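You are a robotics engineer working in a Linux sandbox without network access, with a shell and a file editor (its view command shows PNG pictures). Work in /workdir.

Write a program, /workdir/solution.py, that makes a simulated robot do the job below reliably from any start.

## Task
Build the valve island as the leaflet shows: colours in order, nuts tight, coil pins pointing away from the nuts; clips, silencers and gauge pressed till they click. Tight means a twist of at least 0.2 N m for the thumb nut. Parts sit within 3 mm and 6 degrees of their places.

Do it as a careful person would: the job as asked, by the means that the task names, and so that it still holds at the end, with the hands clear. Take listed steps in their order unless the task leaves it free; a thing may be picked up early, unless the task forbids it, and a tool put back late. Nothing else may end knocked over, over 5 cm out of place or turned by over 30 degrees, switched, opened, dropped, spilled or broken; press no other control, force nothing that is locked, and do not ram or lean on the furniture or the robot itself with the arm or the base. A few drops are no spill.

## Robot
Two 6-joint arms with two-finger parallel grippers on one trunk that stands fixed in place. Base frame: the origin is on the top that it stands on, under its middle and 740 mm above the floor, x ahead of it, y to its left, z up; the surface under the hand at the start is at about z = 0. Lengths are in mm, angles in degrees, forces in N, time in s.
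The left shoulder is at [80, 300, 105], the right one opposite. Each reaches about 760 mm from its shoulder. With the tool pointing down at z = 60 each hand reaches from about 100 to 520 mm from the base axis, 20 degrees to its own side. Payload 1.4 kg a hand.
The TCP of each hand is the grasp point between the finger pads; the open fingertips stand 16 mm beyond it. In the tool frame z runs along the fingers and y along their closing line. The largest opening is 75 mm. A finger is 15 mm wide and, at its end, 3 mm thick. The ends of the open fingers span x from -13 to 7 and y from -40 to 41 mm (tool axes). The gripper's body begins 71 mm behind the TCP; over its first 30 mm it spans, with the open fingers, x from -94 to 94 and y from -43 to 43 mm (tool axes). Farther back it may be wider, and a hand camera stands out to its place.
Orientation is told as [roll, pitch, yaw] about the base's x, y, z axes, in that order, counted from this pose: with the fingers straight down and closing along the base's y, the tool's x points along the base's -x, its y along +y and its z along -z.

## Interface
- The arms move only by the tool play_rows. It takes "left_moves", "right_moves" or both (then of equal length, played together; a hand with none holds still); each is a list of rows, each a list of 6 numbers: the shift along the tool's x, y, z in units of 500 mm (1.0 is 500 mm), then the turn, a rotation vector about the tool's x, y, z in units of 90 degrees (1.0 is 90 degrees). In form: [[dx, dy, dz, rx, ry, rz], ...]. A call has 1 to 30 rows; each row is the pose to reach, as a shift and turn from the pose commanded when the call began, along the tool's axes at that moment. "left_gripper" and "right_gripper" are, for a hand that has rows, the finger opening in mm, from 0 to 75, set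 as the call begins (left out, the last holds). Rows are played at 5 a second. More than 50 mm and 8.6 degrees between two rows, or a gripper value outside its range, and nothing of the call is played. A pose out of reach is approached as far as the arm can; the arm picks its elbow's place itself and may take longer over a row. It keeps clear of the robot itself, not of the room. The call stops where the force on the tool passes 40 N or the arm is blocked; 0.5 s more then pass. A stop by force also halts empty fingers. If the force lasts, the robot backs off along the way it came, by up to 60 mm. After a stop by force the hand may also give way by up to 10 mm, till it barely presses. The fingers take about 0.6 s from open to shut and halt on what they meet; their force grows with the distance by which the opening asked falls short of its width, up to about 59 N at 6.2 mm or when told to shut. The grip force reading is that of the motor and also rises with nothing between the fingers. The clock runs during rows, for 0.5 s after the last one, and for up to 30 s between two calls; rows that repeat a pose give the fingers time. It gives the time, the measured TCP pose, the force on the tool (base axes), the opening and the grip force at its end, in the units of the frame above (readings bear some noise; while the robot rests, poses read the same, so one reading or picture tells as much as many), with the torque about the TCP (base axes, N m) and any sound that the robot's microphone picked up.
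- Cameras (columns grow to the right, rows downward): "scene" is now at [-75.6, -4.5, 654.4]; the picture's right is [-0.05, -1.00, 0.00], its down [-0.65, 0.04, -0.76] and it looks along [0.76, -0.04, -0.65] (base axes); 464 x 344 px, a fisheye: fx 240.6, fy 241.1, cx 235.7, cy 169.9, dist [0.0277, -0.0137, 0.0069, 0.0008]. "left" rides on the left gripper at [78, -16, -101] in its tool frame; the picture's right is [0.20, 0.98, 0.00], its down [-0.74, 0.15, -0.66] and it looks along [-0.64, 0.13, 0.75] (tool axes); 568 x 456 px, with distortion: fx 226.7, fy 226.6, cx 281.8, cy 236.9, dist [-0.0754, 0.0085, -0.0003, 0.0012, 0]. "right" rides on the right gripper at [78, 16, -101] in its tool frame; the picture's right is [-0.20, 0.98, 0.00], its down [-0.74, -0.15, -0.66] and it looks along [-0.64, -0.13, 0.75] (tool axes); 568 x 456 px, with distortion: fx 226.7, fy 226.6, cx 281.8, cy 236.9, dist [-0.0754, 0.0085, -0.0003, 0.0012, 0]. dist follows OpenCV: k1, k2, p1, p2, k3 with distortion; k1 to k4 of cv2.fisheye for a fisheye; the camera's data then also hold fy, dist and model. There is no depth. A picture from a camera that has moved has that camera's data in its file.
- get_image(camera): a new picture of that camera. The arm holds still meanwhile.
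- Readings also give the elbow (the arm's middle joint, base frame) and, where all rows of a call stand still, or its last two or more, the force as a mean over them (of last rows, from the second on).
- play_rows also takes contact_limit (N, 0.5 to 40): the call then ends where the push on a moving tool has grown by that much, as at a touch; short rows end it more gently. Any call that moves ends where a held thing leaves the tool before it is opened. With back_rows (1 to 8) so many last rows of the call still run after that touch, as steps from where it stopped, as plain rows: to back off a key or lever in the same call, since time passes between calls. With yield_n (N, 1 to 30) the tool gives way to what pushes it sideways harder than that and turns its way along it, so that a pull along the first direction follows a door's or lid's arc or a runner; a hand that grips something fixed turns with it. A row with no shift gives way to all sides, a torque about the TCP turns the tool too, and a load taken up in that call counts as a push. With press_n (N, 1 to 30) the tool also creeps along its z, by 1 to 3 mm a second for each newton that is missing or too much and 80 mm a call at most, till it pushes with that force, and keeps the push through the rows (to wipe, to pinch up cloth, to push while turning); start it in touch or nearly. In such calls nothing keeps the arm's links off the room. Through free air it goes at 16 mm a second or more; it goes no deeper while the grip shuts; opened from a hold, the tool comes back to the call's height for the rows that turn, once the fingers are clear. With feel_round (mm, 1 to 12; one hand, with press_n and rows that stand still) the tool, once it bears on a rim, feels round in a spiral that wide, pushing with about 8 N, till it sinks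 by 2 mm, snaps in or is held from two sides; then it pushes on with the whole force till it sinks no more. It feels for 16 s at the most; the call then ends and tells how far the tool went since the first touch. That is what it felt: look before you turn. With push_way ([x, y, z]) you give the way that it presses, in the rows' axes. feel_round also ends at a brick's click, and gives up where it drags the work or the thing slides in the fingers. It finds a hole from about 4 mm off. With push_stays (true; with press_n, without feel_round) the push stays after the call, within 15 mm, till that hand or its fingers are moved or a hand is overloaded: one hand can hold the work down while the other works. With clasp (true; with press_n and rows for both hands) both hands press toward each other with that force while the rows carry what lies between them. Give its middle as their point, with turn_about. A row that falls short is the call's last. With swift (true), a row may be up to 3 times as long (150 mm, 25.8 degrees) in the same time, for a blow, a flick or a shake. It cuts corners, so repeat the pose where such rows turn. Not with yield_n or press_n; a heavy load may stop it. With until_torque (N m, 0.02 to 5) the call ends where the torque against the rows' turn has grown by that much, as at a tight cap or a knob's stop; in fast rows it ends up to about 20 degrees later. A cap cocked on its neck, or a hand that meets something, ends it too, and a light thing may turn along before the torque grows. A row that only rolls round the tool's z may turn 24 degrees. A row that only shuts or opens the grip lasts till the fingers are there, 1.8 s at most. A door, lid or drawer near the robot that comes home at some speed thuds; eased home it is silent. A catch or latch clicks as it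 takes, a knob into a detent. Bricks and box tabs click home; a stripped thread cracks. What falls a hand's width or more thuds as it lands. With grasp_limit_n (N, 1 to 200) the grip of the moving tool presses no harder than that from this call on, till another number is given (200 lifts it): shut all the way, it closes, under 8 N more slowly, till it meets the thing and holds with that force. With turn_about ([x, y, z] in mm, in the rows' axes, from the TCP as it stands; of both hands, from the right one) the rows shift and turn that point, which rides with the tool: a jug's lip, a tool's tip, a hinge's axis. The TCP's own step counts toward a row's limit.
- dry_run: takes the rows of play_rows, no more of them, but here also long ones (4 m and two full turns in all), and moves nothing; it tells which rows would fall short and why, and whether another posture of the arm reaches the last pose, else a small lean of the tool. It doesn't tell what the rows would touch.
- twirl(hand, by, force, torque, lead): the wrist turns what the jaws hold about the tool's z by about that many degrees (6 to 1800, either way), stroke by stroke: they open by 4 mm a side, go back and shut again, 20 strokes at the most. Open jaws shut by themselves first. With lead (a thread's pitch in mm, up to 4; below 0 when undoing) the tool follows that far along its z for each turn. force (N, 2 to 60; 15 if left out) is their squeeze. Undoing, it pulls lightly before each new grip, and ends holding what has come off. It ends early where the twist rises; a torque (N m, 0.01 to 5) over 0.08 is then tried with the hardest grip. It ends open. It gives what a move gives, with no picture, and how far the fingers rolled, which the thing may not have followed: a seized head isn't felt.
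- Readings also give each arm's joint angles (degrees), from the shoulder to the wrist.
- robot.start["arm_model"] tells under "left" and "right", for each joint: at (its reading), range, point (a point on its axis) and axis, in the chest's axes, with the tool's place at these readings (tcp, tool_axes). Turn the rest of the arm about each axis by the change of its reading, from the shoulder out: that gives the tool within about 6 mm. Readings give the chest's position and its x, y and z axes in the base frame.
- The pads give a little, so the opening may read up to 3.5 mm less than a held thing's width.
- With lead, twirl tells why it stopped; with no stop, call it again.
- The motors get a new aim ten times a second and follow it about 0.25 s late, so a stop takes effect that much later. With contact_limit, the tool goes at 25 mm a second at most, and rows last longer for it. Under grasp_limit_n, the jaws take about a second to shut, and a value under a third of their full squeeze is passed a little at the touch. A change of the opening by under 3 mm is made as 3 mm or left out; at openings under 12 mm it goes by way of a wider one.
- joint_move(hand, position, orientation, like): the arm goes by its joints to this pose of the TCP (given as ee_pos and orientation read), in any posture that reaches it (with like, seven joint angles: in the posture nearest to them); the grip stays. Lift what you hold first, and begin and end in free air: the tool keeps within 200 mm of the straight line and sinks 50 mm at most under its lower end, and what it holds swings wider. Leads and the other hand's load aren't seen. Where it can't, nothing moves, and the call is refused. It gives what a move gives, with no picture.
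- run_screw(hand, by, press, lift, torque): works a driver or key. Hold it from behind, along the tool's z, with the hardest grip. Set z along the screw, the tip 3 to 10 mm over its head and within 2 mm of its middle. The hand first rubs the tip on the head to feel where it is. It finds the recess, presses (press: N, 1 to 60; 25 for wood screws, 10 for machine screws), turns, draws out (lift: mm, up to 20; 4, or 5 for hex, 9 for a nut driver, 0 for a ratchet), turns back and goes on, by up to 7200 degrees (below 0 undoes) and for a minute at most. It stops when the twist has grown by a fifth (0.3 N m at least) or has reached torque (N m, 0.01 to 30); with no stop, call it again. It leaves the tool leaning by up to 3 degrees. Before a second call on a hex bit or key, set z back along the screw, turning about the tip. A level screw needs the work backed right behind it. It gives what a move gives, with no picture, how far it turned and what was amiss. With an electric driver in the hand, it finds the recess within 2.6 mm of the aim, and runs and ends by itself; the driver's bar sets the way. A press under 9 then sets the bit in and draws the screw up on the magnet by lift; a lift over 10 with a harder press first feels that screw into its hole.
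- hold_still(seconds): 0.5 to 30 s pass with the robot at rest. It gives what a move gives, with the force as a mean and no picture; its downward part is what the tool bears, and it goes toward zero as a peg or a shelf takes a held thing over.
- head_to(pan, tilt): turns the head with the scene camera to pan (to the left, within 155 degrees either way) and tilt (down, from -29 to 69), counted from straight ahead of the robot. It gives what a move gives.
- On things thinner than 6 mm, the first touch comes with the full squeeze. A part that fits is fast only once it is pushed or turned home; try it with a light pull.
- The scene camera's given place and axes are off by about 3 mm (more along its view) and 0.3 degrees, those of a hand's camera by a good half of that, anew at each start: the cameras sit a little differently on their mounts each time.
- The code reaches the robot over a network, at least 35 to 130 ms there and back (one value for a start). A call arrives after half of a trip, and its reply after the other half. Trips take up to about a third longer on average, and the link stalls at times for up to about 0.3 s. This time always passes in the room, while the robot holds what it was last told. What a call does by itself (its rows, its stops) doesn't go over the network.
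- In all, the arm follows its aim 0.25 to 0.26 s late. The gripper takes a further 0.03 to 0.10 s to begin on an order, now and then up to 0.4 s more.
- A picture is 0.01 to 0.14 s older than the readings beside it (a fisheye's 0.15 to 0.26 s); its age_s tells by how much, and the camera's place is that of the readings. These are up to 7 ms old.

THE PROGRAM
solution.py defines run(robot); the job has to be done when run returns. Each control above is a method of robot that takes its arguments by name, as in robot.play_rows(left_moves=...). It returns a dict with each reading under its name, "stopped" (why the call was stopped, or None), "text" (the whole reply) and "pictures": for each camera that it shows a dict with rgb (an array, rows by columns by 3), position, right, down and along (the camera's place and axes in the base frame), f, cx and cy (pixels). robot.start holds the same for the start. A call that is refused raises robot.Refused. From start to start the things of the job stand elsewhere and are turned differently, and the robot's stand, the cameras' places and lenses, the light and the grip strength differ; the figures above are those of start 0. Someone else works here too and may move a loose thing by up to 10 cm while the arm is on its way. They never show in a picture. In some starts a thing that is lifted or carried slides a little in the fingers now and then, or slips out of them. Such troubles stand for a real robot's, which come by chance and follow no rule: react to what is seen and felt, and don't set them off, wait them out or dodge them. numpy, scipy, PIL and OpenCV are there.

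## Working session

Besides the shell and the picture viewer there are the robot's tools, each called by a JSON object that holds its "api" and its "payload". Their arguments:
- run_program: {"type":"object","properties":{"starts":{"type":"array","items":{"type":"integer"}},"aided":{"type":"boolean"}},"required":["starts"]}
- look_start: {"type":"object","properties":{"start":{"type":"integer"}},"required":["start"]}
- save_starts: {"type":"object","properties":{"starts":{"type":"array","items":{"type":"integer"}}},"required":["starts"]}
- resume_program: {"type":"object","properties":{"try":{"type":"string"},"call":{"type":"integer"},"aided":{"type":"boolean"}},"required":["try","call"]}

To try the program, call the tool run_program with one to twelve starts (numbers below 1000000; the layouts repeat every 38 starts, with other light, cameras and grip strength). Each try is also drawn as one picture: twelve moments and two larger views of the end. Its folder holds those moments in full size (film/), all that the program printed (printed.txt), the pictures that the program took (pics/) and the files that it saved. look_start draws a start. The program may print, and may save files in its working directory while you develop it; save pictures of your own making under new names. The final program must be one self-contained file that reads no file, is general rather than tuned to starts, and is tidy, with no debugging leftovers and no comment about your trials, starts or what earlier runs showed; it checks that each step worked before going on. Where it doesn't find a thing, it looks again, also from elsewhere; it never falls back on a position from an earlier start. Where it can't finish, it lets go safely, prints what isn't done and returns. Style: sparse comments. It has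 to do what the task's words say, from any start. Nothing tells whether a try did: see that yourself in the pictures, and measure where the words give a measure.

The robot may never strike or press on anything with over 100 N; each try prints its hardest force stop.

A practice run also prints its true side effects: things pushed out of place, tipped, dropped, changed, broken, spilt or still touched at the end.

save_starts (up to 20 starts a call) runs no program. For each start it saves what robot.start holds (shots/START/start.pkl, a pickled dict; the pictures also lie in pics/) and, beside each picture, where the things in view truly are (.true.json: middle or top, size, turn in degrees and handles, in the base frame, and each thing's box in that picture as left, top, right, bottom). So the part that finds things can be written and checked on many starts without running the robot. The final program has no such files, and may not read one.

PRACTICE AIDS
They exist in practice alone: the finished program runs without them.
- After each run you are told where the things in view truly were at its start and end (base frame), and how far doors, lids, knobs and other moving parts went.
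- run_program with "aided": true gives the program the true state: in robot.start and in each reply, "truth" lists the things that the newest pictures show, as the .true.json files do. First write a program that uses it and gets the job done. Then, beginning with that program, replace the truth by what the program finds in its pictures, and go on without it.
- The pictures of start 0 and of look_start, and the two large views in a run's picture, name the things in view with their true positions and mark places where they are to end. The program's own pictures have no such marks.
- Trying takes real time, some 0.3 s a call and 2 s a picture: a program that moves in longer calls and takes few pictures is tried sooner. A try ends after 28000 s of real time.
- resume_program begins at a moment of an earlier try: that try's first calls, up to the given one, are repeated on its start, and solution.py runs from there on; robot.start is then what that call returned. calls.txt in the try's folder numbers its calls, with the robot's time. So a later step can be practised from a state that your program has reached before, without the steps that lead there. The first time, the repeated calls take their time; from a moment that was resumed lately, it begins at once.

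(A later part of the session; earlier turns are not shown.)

```bash
cd /workdir; cat src/k_plan.py src/g_space.py
```

```text
# ---------------------------------------------------------------- choosing grips

LIFT, HAND_OVER = 36.0, 9.0
DIRECT, DETOUR, ASIDE, ROUGH = range(4)
LOW_POINTS = np.array([(6.3, 0, TIP, 1), (-6.6, 0, TIP, 1), (-48, 0, -34, 1), (-92, 0, -64, 1), (84, 0, -108, 1)])
LOW_MARGINS = np.array([1.5, 1.5, 5, 9, 32])
TILTS = np.array([0, -5, 5, -10, 10, -15, 15, -20, 20])


class Stance:
    """A hand on a part that is at a certain pose."""

    def __init__(self, arm, part_pose, grip, width, opening, proper=True):
        self.arm, self.part_pose, self.grip, self.width, self.opening = arm, part_pose, grip, width, opening
        self.tool, self.proper = part_pose @ grip, proper


@functools.lru_cache(maxsize=None)
def grips(kind):
    """Poses of the tool on a part, the widths there, how much each is disliked, if it does for fitting, and
    the grips that differ from it only by a small lean."""
    out, own, numbers = [], Room(hull(kind.shape, np.eye(4))), {}
    for rank, (point, closing, width, depth) in enumerate(kind.holds):
        for flip, lean in itertools.product((0,) if kind.turned else (0, 180), range(-180, 180, 5)):
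            G = shift(point) @ swing(EY, closing) @ ry(lean) @ rz(flip) @ DOWN @ shift(0, 0, -depth)
            if own.clearance([moved(G, balls) for balls in hand_balls(0, width + 4)]) > 0.3:
                numbers[rank, flip, lean] = len(out)
                out.append((G, width, 1.5 * rank ** 2, closing is kind.holds[0][1]))
    alike = [[numbers.get((rank, flip, wrap(lean + tilt)), k) for tilt in TILTS] for (rank, flip, lean), k in numbers.items()]
    return [np.array(column) for column in (*zip(*out), alike)]


def hand_clearance(arm, q, room, width, load=(), enough=15.0):
    frames = arm.frames(q)
    groups = [moved(frames[6], balls) for balls in (*hand_balls(arm.side, round(width)), *load)]
    return room.clearance(groups + [arm_balls(frames) + [0, 0, 0, 6]], enough)


def spun(kind, pose, rough=False):
    """Poses that are alike to the hand. rough: also askew, for a part that can't be reached squarely."""
    standing = kind.turned and abs(pose[2, 2]) > 0.9
    poses = [pose @ rz(a) for a in range(0, 360, 15 if standing else 180 if kind.turned else 360)]
    if not rough:
        return poses
    point, centre = shift(kind.holds[0][0]), shift(apply(pose, kind.shape.middle))
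    if standing:
        return poses + [shift(0, 0, 3.5) @ T @ point @ rx(a) @ inv(point) for a in (-14, 14) for T in poses]
    return [centre @ rz(a) @ inv(centre) @ T for a in (0, -12, 12, -24, 24, -36, 36) for T in poses]


def free_spots(world, room, part):
    """Open places on the mat: some that both hands reach, and one near the part."""
    (_, far), (right, left) = world.mat
    x, y = SPOTS[:, 0], SPOTS[:, 1]
    spots = SPOTS[(x > 120) & (x < far - 150) & (y > right + 120) & (y < left - 80) & (world.unseen < 0.5)]
    space = np.minimum(room.distances(spots + 8 * EZ).min(0), room.distances(spots + 50 * EZ).min(0))
    space = np.minimum(space - part.kind.shape.radius, 45)
    reach = np.array([norm(spots[:, :2] - arm.foot[:2], axis=1) for arm in world.arms])
    awkward = [np.maximum(reach.max(0) - 340, 0)] * 2 + [np.abs(r - 300) / 2 for r in reach]
    out = []
    for cost in awkward:
        worth = space - 0.25 * cost - 0.02 * norm(spots - part.centre, axis=1) - 1e3 * (space < 12)
        for spot in out:
            worth -= 30 * (norm(spots - spot, axis=1) < 60)
        if len(spots) and worth.max() > -500:
            out.append(spots[worth.argmax()])
    return out


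class Plan:
    """The easiest way for a part to its seat.

    way: DIRECT, DETOUR (it may be laid down on the way), ASIDE (it must be), ROUGH (and may be taken askew).
    Tables run over arm, state (0: as it lies, 1: seated, others: laid down), pose in that state, and grip.
    """

    def __init__(self, world, part, seat, way, without=(), island=None):
        self.world, self.kind, self.seat, self.way = world, part.kind, seat, way
        stages = [world.solids([part] * (way != ROUGH) + [*without], island),
                  world.solids([part, *without], seat.island), world.solids([part, *without], FINISHED)]
        parked = [arm_solids(arm.frames(arm.park)) for arm in world.arms[::-1]]
        self.rooms = [[Room(solids + other) for solids in stages] for other in parked]
        states = [(part.pose, part.rest, 0), (world.manifold @ seat.pose, 0, 0)]
        if way != DIRECT:
            states += [(shift(spot) @ rz(yaw) @ rest, k, HAND_OVER + 5 * (k > 0))
                       for spot in free_spots(world, Room(stages[2]), part) for k, rest in enumerate(part.kind.rests)
                       for yaw in part.kind.yaws(k, 30) if k == 0 or part.rest > 0 and np.abs(rest[2, :3]).max() > 0.99]
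        poses, self.rests, self.tolls = (np.array(column) for column in zip(*states))
        poses = [spun(part.kind, pose, way == ROUGH and k == 0) for k, pose in enumerate(poses)]
        self.poses = np.array([row + [np.zeros((4, 4))] * (max(map(len, poses)) - len(row)) for row in poses])
        self.lifts = np.where(np.arange(len(poses)) == 1, seat.travel + 8, LIFT)
        self.costs, self.openings = self.first_costs(), {}
        self.costs[[arm is not part.seen_by for arm in world.arms], 0] += 1.0
        self.costs[:, 0] += (way == ROUGH) * np.linspace(0, 6, self.poses.shape[1])[:, None]
        self.cost, self.pick, self.place, self.next_rest = np.inf, None, None, None
        for _ in range(1200):
            cost, keys = self.cheapest()
            unchecked = [key for key in keys if key not in self.openings]
            if not unchecked and keys:
                self.cost, self.pick, self.place = cost, self.stance(keys[0]), self.stance(keys[1])
                self.next_rest = None if keys[1][1] == 1 else self.rests[keys[1][1]]
            if not unchecked:
                break
            self.check(unchecked[0])

    def first_costs(self):
        G, widths, dislike, proper, _ = grips(self.kind)
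        T = self.poses[:, :, None] @ G
        lean = np.degrees(np.arcsin(np.clip(T[..., 2, 0], -1, 1)))
        heights = T[..., 2, :] @ LOW_POINTS.T - (np.abs(T[..., 2, 1]) * (widths / 2 + 6))[..., None]
        ok = (T[..., 2, 2] < -0.4) & (np.abs(T[..., 2, 1]) < 0.26) & (heights > LOW_MARGINS).all(-1)
        ok[1] &= proper & (lean[1] > self.seat.leans[0] - 1) & (lean[1] < self.seat.leans[1] + 1)
        raised = T.copy()
        raised[..., 2, 3] += self.lifts[:, None, None]
        costs = np.full((2, *ok.shape), np.inf)
        for cost, arm in zip(costs, self.world.arms):
            q = arm.solve(T[ok])
            leeway = np.minimum(arm.leeway(q), arm.leeway(arm.solve(raised[ok])) + 1)
            strain = (np.abs(q[:, 4]) / 60 + np.abs(q[:, 5]) / 150 + np.maximum(q[:, 1] - 20, 0) / 25
                      + 12 / np.maximum(leeway, 1) + np.abs(lean[ok] + 10) / 20)
            for miss in arm.misses:
                off = (inv(miss) @ T[ok] - np.eye(4))[:, :3]
                strain += 4 * ((norm(off[..., 3], axis=1) < 25) & (norm(off[..., :3], axis=(1, 2)) < 0.3))
            cost[ok] = np.where(leeway > 3 - 1.7 * ((np.nonzero(ok)[0] == 0) & (self.way == ROUGH)), strain, np.inf)
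        return costs + dislike / 2

    def cheapest(self):
        best, alike = self.costs.min(2), grips(self.kind)[4]
        tilted = best[:, 2:, alike] + np.abs(TILTS) / 2.5
        holding, lying, laying = [best[:, 1]], [], tilted.min(3)
        for _ in range(3 * (len(self.tolls) > 2)):
            lying.append((best[:, 2:] + holding[-1][:, None]).min((0, 2)) + self.tolls[2:])
            laid = (laying + lying[-1][:, None]).min(1)
            holding.append(np.minimum(best[:, 1], laid))
        if self.way >= ASIDE:
            holding[-1] = laid if lying else holding[-1] + np.inf
        total, keys, state = (best[:, 0] + holding[-1]).min(), [], 0
        while np.isfinite(total) and state != 1:
            hold = holding.pop()
            arm, grip = np.unravel_index((best[:, state] + hold).argmin(), hold.shape)
            keys.append((arm, state, self.costs[arm, state, :, grip].argmin(), grip))
            if hold[arm, grip] == best[arm, 1, grip]:
                state = 1
            else:
                state = 2 + (laying[arm, :, grip] + lying.pop()).argmin()
                grip = alike[grip, tilted[arm, state - 2, grip].argmin()]
            keys.append((arm, state, self.costs[arm, state, :, grip].argmin(), grip))
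        return total, keys

    def stance(self, key):
        grip, width, _, proper, _ = (column[key[3]] for column in grips(self.kind))
        return Stance(self.world.arms[key[0]], self.poses[key[1:3]], grip, width, self.openings.get(key), proper)

    def check(self, key):
        stance, best, state = self.stance(key), np.inf, min(key[1], 2)
        self.openings[key], rough = None, self.way == ROUGH and state == 0
        qs = stance.arm.solve(np.array([shift(0, 0, k * self.lifts[key[1]]) @ stance.tool for k in (0, 0.5, 1)]))
        for extra, cost in ((16, 0), (9, 1)) if state == 1 else ((22 + 12 * rough, 0), (13 + 7 * rough, 1.5), (7, 6)):
            space, least, opening = 9.0, 2 - 2.5 * rough, min(stance.width + extra, 75)
            for q in qs:
                if space >= least:
                    space = hand_clearance(stance.arm, q, self.rooms[key[0]][state], opening, enough=space)
            if space >= least and cost + 0.5 * (9 - space) < best:
                best, self.openings[key] = cost + 0.5 * (9 - space), opening
            if best < cost + 1.5:
                break
        self.costs[key] += best


# ---------------------------------------------------------------- finding a way

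TUCKED = np.array([0, -10, 85, 70, 0, 0.0])
UNKNOWN_THINGS = slab((-300, 900), (-1200, 1200), (-50, 70))


def joint_line(a, b):
    return np.linspace(a, b, int(np.abs((b - a) / (2, 2, 2, 3, 3, 4)).max()) + 2)


class Router:
    """Ways for one arm as it is now. Long moves stay above anything that may lie unseen on the bench."""

    def __init__(self, world, arm, opening):
        solids = world.solids() + arm_solids(arm.other.frames(arm.other.q))
        self.arm, self.opening, self.bodies = arm, opening, world.bodies()
        self.low, self.high = Room(solids + [slab((-300, 900), (-1200, 1200), (-50, 0))]), Room(solids + [UNKNOWN_THINGS])
        self.load = []
        if arm.part is not None:
            spots = arm.part.kind.shape.rims[::5, 0]
            self.load = [np.c_[apply(arm.in_hand, spots), np.zeros(len(spots))]]

    def space(self, q, room):
        return hand_clearance(self.arm, q, room, self.opening, self.load)

    def clear(self, path, room, least):
        if self.arm.leeway(path[1:]).min(initial=9) < min(self.arm.leeway(path[0]), 1) - 1:
            return False
        return all(self.space(q, room) >= least for k in (2, 0, 1, 3) for q in path[k::4])

    def ways_up(self, q):
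        """Short paths from q to where there is room all round."""
        least, T = min(self.space(q, self.low), 9) - 2, self.arm.frames(q)[6]
        inward = unit((self.arm.foot - T[:3, 3]) * (1, 1, 0))
        paths = [q[None]] + [self.arm.line(shift(rise * EZ + pull * inward) @ T, q)
                             for pull in (0, 45, 110, -50) for rise in (30, 60, 100)]
        paths += [joint_line(q, np.r_[q[0], TUCKED[1:5], q[5]])]
        good = (p for p in paths if self.arm.leeway(p[-1]) > -1 and self.space(p[-1], self.high) >= 14
                and self.clear(p, self.low, least))
        return list(itertools.islice(good, 3)) or self.climb(q, least)

    def climb(self, q, least):
        """Feels a way out of a tight place, step by step."""
        path, steps = [q], np.random.default_rng(0).normal(size=(40, 6)) * (1.5, 1.5, 2, 3, 3, 4)
        for _ in range(16):
            options = [p for p in path[-1] + steps if self.arm.leeway(p) > 0 and self.space(p, self.low) >= least]
            if options:
                path.append(max(options, key=lambda p: self.space(p, self.high) + 0.5 * self.space(p, self.low)))
            if self.space(path[-1], self.high) >= 14:
                return [np.array(path)]
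        return []

    def route(self, start, goal):
        """Paths that lead from start to goal one after another."""
        step = gap(self.arm.frames(start)[6], self.arm.frames(goal)[6])
        if norm(step[:3]) < 150 and norm(step[3:]) < 50:
            path = self.arm.line(self.arm.frames(goal)[6], start)
            if self.clear(path, self.low, min(self.space(start, self.low), self.space(goal, self.low), 11) - 1.5):
                return [path]
        pairs = list(itertools.product(self.ways_up(start), self.ways_up(goal)))
        tucked = [np.r_[q[0], TUCKED[1:5], q[5]] for q in (start, goal)]
        between = (tucked[0] + tucked[1]) / 2
        vias = [[], [between], tucked[:1], tucked[1:], tucked, [TUCKED], [between * (1, 1, 1, 1, 1, 0)],
                [tucked[0] * (0, 1, 1, 1, 1, 1), TUCKED], [tucked[0], TUCKED, tucked[1]]]
        for via, (up, down) in itertools.product(vias, pairs):
            stops = [up[-1], *via, down[-1]]
            paths = [joint_line(a, b) for a, b in zip(stops, stops[1:])]
            if all(self.clear(path, self.high, 12) for path in paths):
                return [up, *paths, down[::-1]]
        raise Trouble(f'no free way for the {self.arm.name} arm')

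    def lookouts(self, target, like=None, distance=245):
        """Joint angles from which the hand's camera sees a point, the best first."""
        arm = self.arm
        heading = bearing(target - arm.foot)
        like = rz(heading) @ ry(-15) @ DOWN if like is None else shift(-like[:3, 3]) @ like
        turns = np.array([like] + [rz(heading + yaw) @ ry(lean) @ DOWN
                                   for yaw in range(-140, 141, 20) for lean in range(-50, 41, 10)])
        sights = list(itertools.product((0, -25, 30, 70, 140), (0, -0.17, 0.17, -0.35, 0.35)))
        backs = [shift(-arm.mount[:3, 3] - (distance + far) * unit(np.array([-0.53, 0.07 * arm.side + aside, 0.845])))
                 for far, aside in sights]
        T = (shift(target) @ turns[:, None] @ np.array(backs)).reshape(-1, 4, 4)
        costs = np.add.outer([norm(turn_of(inv(like) @ R)) / 20 for R in turns],
                             [abs(far) / 35 + 8 * abs(aside) for far, aside in sights]).ravel()
        q = arm.solve(T)
        fair = np.flatnonzero((arm.leeway(q) > 2) & (T[:, 2] @ LOW_POINTS.T > LOW_MARGINS + 82).all(1))
        for k in fair[costs[fair].argsort()][:400]:
            eye = apply(T[k], arm.mount[:3, 3])
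            ways = target + 12 * np.array([EX, -EX, EY, -EY]) - eye
            plain = (cast(self.bodies, eye, unit(ways))[0] > norm(ways, axis=1) - 50).all()
            if plain and self.space(q[k], self.high) >= 14:
                yield q[k]


# ---------------------------------------------------------------- clearances


def hull(shape, pose):
    """A shape's solids as rows of (frame, half sizes, is round)."""
    out = []
    for s in shape.blocks:
        low, high = s['corners'].min(0), s['corners'].max(0)
        if (high - low).min() > 0.5:
            out.append(slab(*zip(low, high), pose))
    for s in shape.rods:
        if s['length'] > 0.5:
            out.append(post(*apply(pose, [s['foot'], s['foot'] + s['axis'] * s['length']]), s['radius']))
    return out


def slab(x, y, z, T=np.eye(4)):
    spans = np.array([x, y, z], float)
    return T @ shift(spans.mean(1)), np.ptp(spans, axis=1) / 2, False


def post(a, b, radius):
    a, b = np.array([a, b], float)
    return shift((a + b) / 2) @ swing(EZ, b - a), np.array([radius, radius, norm(b - a) / 2]), True


def outside(beyond):
    """The distance from a box, given how far a point is beyond its faces along each axis."""
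    return np.sqrt((np.maximum(beyond, 0) ** 2).sum(-1)) + np.minimum(beyond.max(-1), 0)


class Room:
    """Obstacles, for distances from balls (rows of x, y, z, radius)."""

    def __init__(self, solids):
        self.frames, self.half, self.round = (np.array(column) for column in zip(*solids))

    def distances(self, points, which=slice(None)):
        frames, half = self.frames[which], self.half[which]
        local = np.abs((points[None] - frames[:, None, :3, 3]) @ frames[:, :3, :3])
        rods = self.round[which]
        local[rods, :, 0], local[rods, :, 1] = np.hypot(local[rods, :, 0], local[rods, :, 1]), 0
        return outside(local - half[:, None])

    def clearance(self, groups, enough=15.0):
        least = enough
        for balls in groups:
            middle = balls[:, :3].mean(0)
            reach = (norm(balls[:, :3] - middle, axis=1) + balls[:, 3]).max()
            near = np.flatnonzero(self.distances(middle[None])[:, 0] < reach + least)
            if len(near):
                least = min(least, (self.distances(balls[:, :3], near) - balls[:, 3]).min())
        return least


def moved(T, balls):
    return np.c_[apply(T, balls[:, :3]), balls[:, 3]]


def beads(a, b, radius):
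    count = int(norm(np.subtract(b, a)) / (0.7 * radius)) + 2
    return np.c_[np.linspace(a, b, count), np.full(count, radius)]


def finger_skin(levels, step):
    """Points on a finger of the +y side, shut."""
    out = []
    for z in levels:
        back = np.interp(z, (-64, -34, TIP), (-92, -48, -6.6))
        thick = np.interp(z, (-54.5, -12.3, TIP), (25.2, 7.6, 2.85))
        xs = np.linspace(back, 6.3, int((6.3 - back) / step) + 2)
        out += [(x, y, z, 0) for x in xs for y in np.linspace(0, thick, int(thick / step / 1.5) + 2)]
    return np.array(out)


SKINS = finger_skin(np.linspace(TIP, -20, 10), 4.0), finger_skin(np.linspace(-26, -70, 7), 8.0)
PALM = np.concatenate([beads((x, -30, -86), (x, 30, -86), 18) for x in (-80, -56, -32, -8)])


@functools.lru_cache(maxsize=64)
def hand_balls(side, width):
    """Fingertips, finger roots, and the body with its camera, in the tool's axes and with a margin."""
    groups = [np.concatenate([(skin + [0, width / 2, 0, margin]) * [1, s, 1, 1] for s in (-1, 1)])
              for skin, margin in zip(SKINS, (0, 1.5))]
    camera = (84, -17 * side, -108)
    body = [PALM, beads((-44, 0, -125), (-44, 0, -166), 42), beads((0, 0, -125), camera, 14), [(*camera, 24)]]
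    return groups + [np.concatenate(body) + [0, 0, 0, 4]]


def arm_balls(frames):
    elbow, wrist, hand = (frames[k][:3, 3] for k in (2, 3, 4))
    bend = apply(frames[2], (-60, 0, 20))
    return np.concatenate([beads(elbow, bend, 56), beads(bend, wrist, 42), beads(wrist, hand, 46),
                           beads(apply(frames[3], (35, 0, -30)), apply(frames[4], (45, 0, 0)), 38)])


def arm_solids(frames):
    foot = frames[0][:3, 3]
    return [slab((-46, 46), (-118, 118), (-105, -18), shift(foot)), post(foot - 50 * EZ, foot + 50 * EZ, 72),
            post(frames[1][:3, 3], apply(frames[1], (0, 0, 320)), 55),
            post(*apply(frames[2], [(-45, 0, -50), (-60, 0, 290)]), 58),
            slab((-135, 110), (-65, 65), (-270, 15), frames[6])]


HAND_SPOTS = np.array([(90, -20, -128, 5), (66, -15, -112, 10), (-44, 0, -125, 38)]
                      + [(x, side * y, z, radius) for side in (-1, 1) for x, y, z, radius in
                         ((6, 45, 0, 0), (-7, 45, 0, 0), (6, 64, -60, 0), (-50, 64, -55, 0), (-80, 46, -86, 15),
                          (-20, 46, -86, 15))])
OWN_BODY = (((0, 0, -105), (36, 109, 78), 0), ((4, 0, 0), (19, 8, 5), 45), ((20, 0, 150), (25, 30, 150), 5))


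def own_clearance(side, qs):
    """How far the open hand is from its own arm's foot, shoulder and upper arm, for rows of joint angles."""
    qs, spots = qs * (side, 1, 1, 1, side, side) - (0, 0, 0, 180, 0, 0), apply(TOOL, HAND_SPOTS[:, :3])
    gaps = []
    for k in range(5, -1, -1):
        spots = spots @ Rotation.from_rotvec(np.outer(-qs[:, k], np.eye(3)[AXES[k]]), degrees=True).as_matrix() + LINKS[k]
        for middle, half, rounding in OWN_BODY[k:k + 1]:
            gaps.append(outside(np.abs(spots - middle) - half) - rounding - HAND_SPOTS[:, 3])
    return np.min(gaps, (0, 2))


def arm_screens(side, frames, width):
    """Bodies that stand for an arm in pictures taken from elsewhere."""
    ends = [(apply(frames[1], (0, 0, -20)), apply(frames[1], (0, 0, 310)), 46),
            (*apply(frames[2], [(0, 0, -45), (-60, 0, 70)]), 60), (*apply(frames[2], [(-60, 0, 0), (-60, 0, 290)]), 44),
            (apply(frames[3], (20, 0, 40)), apply(frames[4], (20, 0, -20)), 70),
            (*apply(frames[6], [(-44, 0, -160), (-44, 0, -62)]), 72),
            (*apply(frames[6], [(-10, 0, -108), (112, -20 * side, -104)]), 30)]
    links = Shape([rod(a, norm(b - a), radius, DARK, unit(b - a)) for a, b, radius in ends], 60)
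    return [(links, np.eye(4))] + [(finger_screen(round(width + d)), frames[6] @ shift(0, 0, 4)) for d in (-12, 0, 12)]
```

```bash
cd /workdir; cat src/h_arm.py src/j_world.py
```

```text
# ---------------------------------------------------------------- what the readings miss

OFFSET, SAG, SLACK, MOUNT, BASE = np.split(np.arange(24), [6, 9, 15, 21])
SCENE, PLACE = 48 + np.arange(6), 54 + np.arange(3)
SLACK_SPREAD = np.array([0.18, 0.11, 0.11, 0.15, 0.18, 0.18])


class Errors:
    """A Kalman filter: each arm's joint offsets, sag, slack, camera mount and base, the scene camera, the manifold."""

    def __init__(self):
        arm = np.r_[0.6, 0.7, 0.7, 2.5, 2, 2, 0.04, 0.08, 0.2, SLACK_SPREAD, 1.3, 1.3, 3, 0.2, 0.2, 0.2, 12, 7, 3]
        self.x = np.zeros(57)
        self.P = np.diag(np.r_[arm, arm, 2.5, 2.5, 5, 0.3, 0.3, 0.3, 15, 15, 1.5] ** 2)

    def loosen(self, which, kept):
        """Slack changes as the joints move."""
        self.x[which] *= kept
        self.P[which] *= kept
        self.P[:, which] *= kept
        self.P[which, which] += (1 - kept ** 2) * SLACK_SPREAD ** 2

    def expect(self, seen, which, spread):
        """How a pose seen(x) in a camera changes with the state, and its covariance."""
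        H, base = np.zeros((6, len(self.x))), seen(self.x)
        for k in which:
            H[:, k] = gap(base, seen(self.x + 0.01 * (np.arange(len(self.x)) == k))) * 100
        return H, H @ self.P @ H.T + np.diag(np.square(spread))

    def learn(self, H, before, step, after):
        gain = self.P @ H.T @ np.linalg.inv(before)
        self.x = self.x + gain @ step
        self.P = self.P - gain @ (before - after) @ gain.T


def weight_torques(q):
    """What the arm's weight puts on shoulder, elbow and wrist, in N m."""
    frames = chain(np.zeros(3), q)
    out = np.array([f[:3, 3] @ frames[0][:3, 0] for f in frames]) / 100
    centres = np.array([(out[1] + out[2]) / 2, (out[2] + out[3]) / 2, 0.8 * out[4] + 0.2 * out[6]])
    masses = np.array([1.5, 1.0, 1.4])
    return np.array([masses[k:] @ (centres[k:] - out[k + 1]) for k in range(3)])


# ---------------------------------------------------------------- the arms

FRICTION = np.array([0.5, 1.27, 1.25, 1.42, 1.2, 1.0])
DROOP = np.array([0.0, 0.21, 0.1, 0.12, 0.0, 0.0])
STIFFNESS = np.radians([80, 80, 80, 10, 10, 10])
QUIET_SHAKE = np.array([1, 1, -1, 1, -1, -1])
ROW_UNITS = np.array([500, 500, 500, 90, 90, 90])
FOLDED = 112


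class Trouble(Exception):
    """A step didn't work and is to be tried afresh."""


class Unfinished(Exception):
    """The job can't go on."""


class Arm:
    """Poses and joint angles here are the estimated true ones, except for `reading`, `aim` and commands."""

    def __init__(self, robot, name, errors):
        self.robot, self.name, self.errors = robot, name, errors
        self.side, self.first = (1, 0) if name == 'left' else (-1, 24)
        self.foot = np.array([60.0, 300.0 * self.side, 105.0])
        self.reading, self.other, self.trim, self.snapped = None, None, np.zeros(6), False
        self.read(robot.start)
        self.lose_aim()
        self.opening = self.width
        self.mount = inv(chain(self.foot, self.reading)[6]) @ View(robot.start['pictures'][name]).pose
        self.part, self.in_hand, self.held_width, self.park = None, None, None, None
        self.misses, self.idle_twists = [], [0.15]

    def read(self, reply):
        self.note(pose_from(reply[self.name + '_ee_pos'], reply[self.name + '_orientation']))
        self.width = float(reply[self.name + '_width'])
        self.twist, self.joints = reply[self.name + '_wrist_torque'][2], list(reply[self.name + '_joint angles'])
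        self.snapped |= any(line.startswith('heard') and ('snap' in line or 'click' in line)
                            for line in reply['text'].splitlines())

    def lose_aim(self):
        """At the start and after any stop, the commanded pose is only known to be near the measured one."""
        self.aim, self.adrift = chain(self.foot, self.reading)[6], True

    def note(self, T):
        q = solve_joints(self.foot, T)
        if self.reading is not None:
            self.errors.loosen(self.first + SLACK, np.exp(-np.abs(q - self.reading).max() / 8))
        self.reading = q

    def fault(self, q, x=None):
        x = (self.errors.x if x is None else x)[self.first:]
        return x[OFFSET] + x[SLACK] + np.r_[0, (x[SAG] + (0.06, 0.13, 0.15)) * weight_torques(q), 0, 0]

    @property
    def q(self):
        return self.reading + self.fault(self.reading)

    @property
    def tcp(self):
        return self.tool(self.errors.x)

    def tool(self, x):
        return chain(self.foot + x[self.first + BASE], self.reading + self.fault(self.reading, x))[6]

    def camera(self, x):
        return nudge(self.tool(x) @ self.mount, x[self.first + MOUNT])

    def frames(self, q):
        return chain(self.foot + self.errors.x[self.first + BASE], q)

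    def solve(self, T):
        return solve_joints(self.foot + self.errors.x[self.first + BASE], T)

    def leeway(self, q):
        """Degrees left to the nearest joint limit, or till the folded arm would meet itself."""
        both = np.stack([q, q - self.errors.x[self.first + OFFSET]])
        left = np.nan_to_num(np.minimum(both - LOWEST, HIGHEST - both).min(-1), nan=-99.0)
        folded = (both[..., 2] > FOLDED) & (left > -5)
        if folded.any():
            left[folded] = np.minimum(left[folded], own_clearance(self.side, both[folded]) / 2 - 2)
        return left.min(0)

    def load(self):
        return [] if self.part is None else [(self.part.kind.shape, self.tcp @ self.in_hand)]

    def picture(self):
        view = View(self.robot.get_image(camera=self.name)['pictures'][self.name])
        self.note(view.pose @ inv(self.mount))
        view.blind[322:] = 1
        view.camera, view.states, view.arm = self.camera, self.first + np.arange(24), self
        view.pose = self.camera(self.errors.x)
        return view

    def command(self, q):
        return q - self.fault(q - self.fault(q)) - DROOP + self.trim

    def jump(self, q):
        """Goes by the joints, which also tells where the command stands."""
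        self.trim = np.zeros(6)
        T = chain(self.foot, np.clip(self.command(q), LOWEST + 1, HIGHEST - 1))[6]
        try:
            reply = self.robot.joint_move(hand=self.name, position=T[:3, 3].tolist(), orientation=orientation_of(T),
                                          like=self.joints)
        except self.robot.Refused:
            return
        self.aim, self.adrift = T, False
        self.heed(reply)

    def heed(self, reply):
        self.read(reply)
        if reply['stopped']:
            self.lose_aim()
            self.other.lose_aim()
            raise Trouble(reply['stopped'])
        if 'out of reach' in reply['text']:
            self.lose_aim()
            raise Trouble(f'the {self.name} arm fell short')

    def play(self, commands, grip=None, **options):
        """Plays joint commands, five a second."""
        if not np.isfinite(commands).all():
            raise Trouble('a pose is out of reach')
        poses, commands = [self.aim], np.clip(commands, LOWEST + 0.4, HIGHEST - 0.4)
        for _ in range(10 * (commands[:, 2].max() > FOLDED)):
            commands[:, 2] -= 0.4 * (own_clearance(self.side, commands) < 5)
        for q in commands:
            step = gap(poses[-1], chain(self.foot, q)[6])
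            count = int(max(norm(step[:3]) / 49, norm(step[3:]) / 8.4) / (3 if options.get('swift') else 1)) + 1
            poses += [nudge(poses[-1], step * k / count) for k in range(1, count + 1)]
        if grip is not None:
            self.opening = options[self.name + '_gripper'] = float(np.clip(grip, 0, 75))
        for k in range(0, len(poses) - 1, 30):
            rows = [(gap(poses[k], T) / ROW_UNITS).tolist() for T in poses[k + 1:k + 31]]
            self.heed(self.robot.play_rows(**{self.name + '_moves': rows}, **options))
        self.aim = poses[-1]

    def line(self, T, q=None):
        """Joint angles along a straight line to T."""
        A = self.tcp if q is None else self.frames(q)[6]
        step = gap(A, T)
        count = int(max(norm(step[:3]) / 10, norm(step[3:]) / 4)) + 1
        return self.solve(np.array([nudge(A, step * k / count) for k in range(count + 1)]))

    def paced(self, path, speed):
        """A path as rows that start and stop gently."""
        if self.leeway(path).min() < -3:
            raise Trouble('a pose is out of reach')
        poses = [self.frames(q)[6] for q in path]
        steps = np.array([gap(a, b) for a, b in zip(poses, poses[1:])])
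        way = np.r_[0, np.cumsum(np.maximum(norm(steps[:, :3], axis=1) / 44, norm(steps[:, 3:], axis=1) / 7.5) + 1e-6)]
        count = int(way[-1] / speed + 2.3)
        pace = np.minimum(np.minimum(np.arange(count) + 0.6, count - 0.65 - np.arange(count)) / 1.4, 1)
        at = np.cumsum(pace) / pace.sum() * way[-1]
        return list(np.array([np.interp(at, way, column) for column in path.T]).T)

    def led(self, rows):
        """Commands that run ahead of each joint by its friction."""
        out, lead, last = [], np.zeros(6), self.q
        for q in rows:
            lead = np.clip(lead + (q - last) * 8, -1, 1)
            out.append(self.command(q) + lead * FRICTION)
            last = q
        return out

    def shaken(self, q, sizes=(1.5, 1.25, 1.0, 0.75)):
        """A dying shake of the joints, which frees them and hardly moves the TCP."""
        centre = self.command(q)
        return [centre + (-1) ** k * size * FRICTION * QUIET_SHAKE for k, size in enumerate(sizes) for _ in 'ab'] + [centre]

    def follow(self, *paths, speed=1.0, grip=None, settle=False):
        rows = [q for path in paths if len(path) > 1 for q in self.paced(path, speed)]
        self.play(self.led(rows) + (self.shaken(rows[-1]) if settle else []), grip)
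        if settle:
            self.learn_trim(rows[-1])

    def learn_trim(self, q):
        self.trim = np.clip(self.trim + 0.6 * np.clip(q - self.q, -0.8, 0.8), -1.5, 1.5)

    def settle(self, T, sideways, upward, tries=2):
        q = self.solve(T)
        for _ in range(tries):
            off = (self.tcp - T)[:3, 3]
            if norm(off[:2]) < sideways and abs(off[2]) < upward:
                break
            self.play(self.shaken(q))
            self.learn_trim(q)

    def give(self, q, force, point=(0, 0, 0), torque=(0, 0, 0)):
        """How far to command beyond q for a push (base axes) at a point of the tool."""
        frames = self.frames(q)
        torque = np.array(torque) + np.cross(frames[6][:3, :3] @ point, force) / 1000
        return jacobian(frames).T @ np.r_[np.degrees(force) / 1000, torque] / STIFFNESS

    def grip(self, width, force=200):
        self.play([self.command(self.q)] * (3 if force > 60 else 6), width, grasp_limit_n=force)

    @property
    def holds(self):
        return self.part is not None and self.width > max(self.held_width - 14, 4)


# ---------------------------------------------------------------- the workplace

FIT_NOISE = (0.15, 0.15, 0.15, 0.05, 0.05, 0.05)


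class World:
    """What is known of the workplace, and the looking that keeps it so."""

    def __init__(self, robot):
        self.robot, self.errors = robot, Errors()
        self.arms = [Arm(robot, name, self.errors) for name in ('left', 'right')]
        self.arms[0].other, self.arms[1].other = self.arms[::-1]
        self.loose, self.island, self.furniture, self.origin, self.mat = [], MANIFOLD, [], None, None
        self.unseen = np.ones(len(SPOTS))

    def place(self, x):
        return self.origin @ shift(*x[PLACE[:2]]) @ rz(x[PLACE[2]])

    @property
    def manifold(self):
        return self.place(self.errors.x)

    def bodies(self):
        feet = [(LEAFLET_FOOT, pose @ inv(LEAFLET_LEAN)) for shape, pose in self.furniture if shape is LEAFLET]
        return [(self.island, self.manifold), (STAND, np.eye(4)), *self.furniture, *feet]

    def solids(self, without=(), island=None):
        (_, far), (right, left) = self.mat
        bounds = [slab((far, far + 200), (-1500, 1500), (0, 900)), slab((-500, far), (right - 200, right), (0, 900)),
                  slab((150, far), (left, left + 700), (0, 110)), post((0, 0, 0), (-25, 0, 330), 54)]
        bodies = [(island or self.island, self.manifold), *self.bodies()[1:]]
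        bodies += [part.body for part in self.loose if part not in without]
        return bounds + [solid for body in bodies for solid in hull(*body)]

    def room_for(self, arm, island=None):
        return Room(self.solids(island=island) + arm_solids(arm.other.frames(arm.other.q)))

    def screens(self, view):
        """The known bodies that may hide things in a view."""
        bodies = self.bodies()
        for arm in self.arms:
            if arm is view.arm:
                bodies += [(finger_screen(round(arm.width)), arm.tcp)] + arm.load()
            else:
                bodies += arm_screens(arm.side, arm.frames(arm.q), arm.width)
        return bodies

    def scene(self, pan=None, tilt=None):
        reply = self.robot.start
        if pan is not None:
            self.robot.head_to(pan=pan, tilt=tilt)
            self.robot.hold_still(seconds=0.5)
            reply = self.robot.get_image(camera='scene')
        view = View(reply['pictures']['scene'])
        given = view.pose
        view.camera, view.states, view.arm = lambda x: nudge(given, x[SCENE]), SCENE, None
        view.pose = view.camera(self.errors.x)
        return view

    def sight(self, view, shape, pose_of, states, others=(), least=0.55, wide=True, silhouette=False):
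        """Learns from where a view shows a body whose pose follows from the state. Tells if it was seen."""
        errors = self.errors
        guess = pose_of(errors.x)
        H, before = errors.expect(lambda x: inv(view.camera(x)) @ pose_of(x), states, FIT_NOISE)
        A = np.array([view.pixels(apply(nudge(guess, 0.01 * e), shape.middle)) for e in np.r_[np.eye(6), [[0] * 6]]])
        A = (A[:6] - A[6]).T * 100
        weights = np.linalg.inv(A @ before @ A.T + np.eye(2))
        offsets = [d for d in 8.0 * (np.argwhere(np.ones((15, 15))) - 7) if d @ weights @ d <= 3 * 3 * wide]
        starts = [nudge(guess, before @ A.T @ weights @ d) for d in offsets]
        if len(starts) > 3:
            rough = sorted((Fit(view, shape, guess, before, others, (6, 4), s) for s in starts), key=lambda f: -f.score)
            starts = [fit.pose for fit in rough[:3]]
        fit = max((Fit(view, shape, guess, before, others, start=s, silhouette=silhouette) for s in starts),
                  key=lambda f: f.score)
        view.score, view.fit = fit.score, fit
        if fit.score < least or fit.count < 40:
            return False
        errors.learn(H, before, gap(guess, fit.pose), np.linalg.inv(fit.info) if len(offsets) == 1 else before)
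        view.pose = view.camera(errors.x)
        return len(offsets) == 1 or self.sight(view, shape, pose_of, states, others, least, False, silhouette)

    def sight_island(self, view):
        others = self.screens(view)[1:] + [part.body for part in self.loose]
        return self.sight(view, self.island, self.place, np.r_[view.states, PLACE], others)

    def unsettle(self, shifted, turned):
        """The manifold stands loose and may have been pushed."""
        self.errors.P[PLACE, PLACE] += np.square([shifted, shifted, turned])

    def follow_island(self, view):
        if not self.sight_island(view):
            self.unsettle(8, 3)
            if not self.sight_island(view):
                raise Trouble('the manifold is not where it was')

    def sight_fingers(self, view):
        arm = view.arm
        return self.sight(view, fingers(round(arm.width, 1)), arm.tool, arm.first + MOUNT, least=0.45, wide=False,
                          silhouette=True)

    def sight_held(self, view):
        """Measures how the part lies in the fingers."""
        arm = view.arm
        others = [(finger_screen(round(arm.width)), arm.tcp), (self.island, self.manifold)]
        spread = spread_about(inv(arm.in_hand) @ shift(0, 0, 8), (3, 0.2, 3, 0.5, 4, 0.7))
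        guess = arm.tcp @ arm.in_hand
        fit = Fit(view, arm.part.kind.shape, guess, spread, others)
        for enough, leans in ((0.62, (-16, 0, 16)), (0.5, (-48, -32, 32, 48))):
            if fit.score < enough:
                starts = [arm.tcp @ shift(x, 0, 8 + z) @ ry(a) @ shift(0, 0, -8) @ arm.in_hand
                          for x, z, a in itertools.product((-6, 0, 6), (0, 6), leans)]
                fit = max([fit] + [Fit(view, arm.part.kind.shape, s, spread, others) for s in starts],
                          key=lambda f: f.score)
        view.held = fit
        if fit.score > 0.4:
            arm.in_hand = inv(arm.tcp) @ fit.pose
        return fit.score > 0.4

    def refit(self, view, part, along=4.0):
        """Measures anew a part that lies about where it was seen."""
        others = self.screens(view) + [p.body for p in self.loose if p is not part]
        return Fit(view, part.kind.shape, part.pose, lying_spread(part.kind, part.pose, along, 1.5, 0.3, 6), others)

    def refurnish(self, view):
        """Measures the leaflet and the rail anew where a hand's picture shows enough of them."""
        for k, (shape, pose) in enumerate(self.furniture * (not view.fisheye)):
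            others = [body for body in self.screens(view) if body[0] not in (shape, LEAFLET_FOOT)]
            spread = spread_about(inv(pose) @ shift(pose[:3, 3]), (8, 8, 0.5, 0.1, 0.2, 1))
            fit = Fit(view, shape, pose, spread, others)
            if fit.count > 40 and fit.score < 0.8:
                starts = [shift(x, y) @ pose for x, y in itertools.product((-14, 0, 14), repeat=2) if x or y]
                fit = max([fit] + [Fit(view, shape, start, spread, others, (5, 3, 2)) for start in starts],
                          key=lambda f: f.score * min(f.count, fit.count))
            if fit.score > 0.65 and fit.count > 40:
                self.furniture[k] = shape, fit.pose

    def take_stock(self, view, near=None, within=np.inf, any_way=False):
        """Brings the list of loose parts up to date with a view."""
        self.refurnish(view)
        reach = 2000 if view.fisheye else 460
        finder = Finder(view, self.screens(view), self.mat, reach)
        taken = Room([solid for body in self.bodies()[2:] for solid in hull(*body)])
        found = [part for part in finder.parts(KINDS, near, within, any_way)
                 if part.quality > 0.7 or taken.distances(part.centre[None] * (1, 1, 0)).min() > 4]
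        for part in found:
            part.trust = part.quality * (1.0 if part.distance < 340 else 0.6) * min(finder.sees(part) + 0.4, 1)
        for old in list(self.loose):
            rivals = [part for part in found if norm(part.centre - old.centre) < 24]
            asked = near is None or norm(old.centre[:2] - near[:2]) < within
            if any(old.trust > 1.3 * part.trust for part in rivals):
                found = [part for part in found if part not in rivals]
            elif rivals or (asked and finder.sees(old) > (0.9 if view.fisheye else 0.6)):
                self.loose.remove(old)
        self.loose += found
        pixels = view.pixels(SPOTS)
        shown = view.inside(pixels) & (nearest(finder.clear, pixels) > 0)
        if near is not None:
            shown &= norm(SPOTS[:, :2] - near[:2], axis=1) < within
        self.unseen[shown] *= 0.4 if view.fisheye else 0.05
        return found
```

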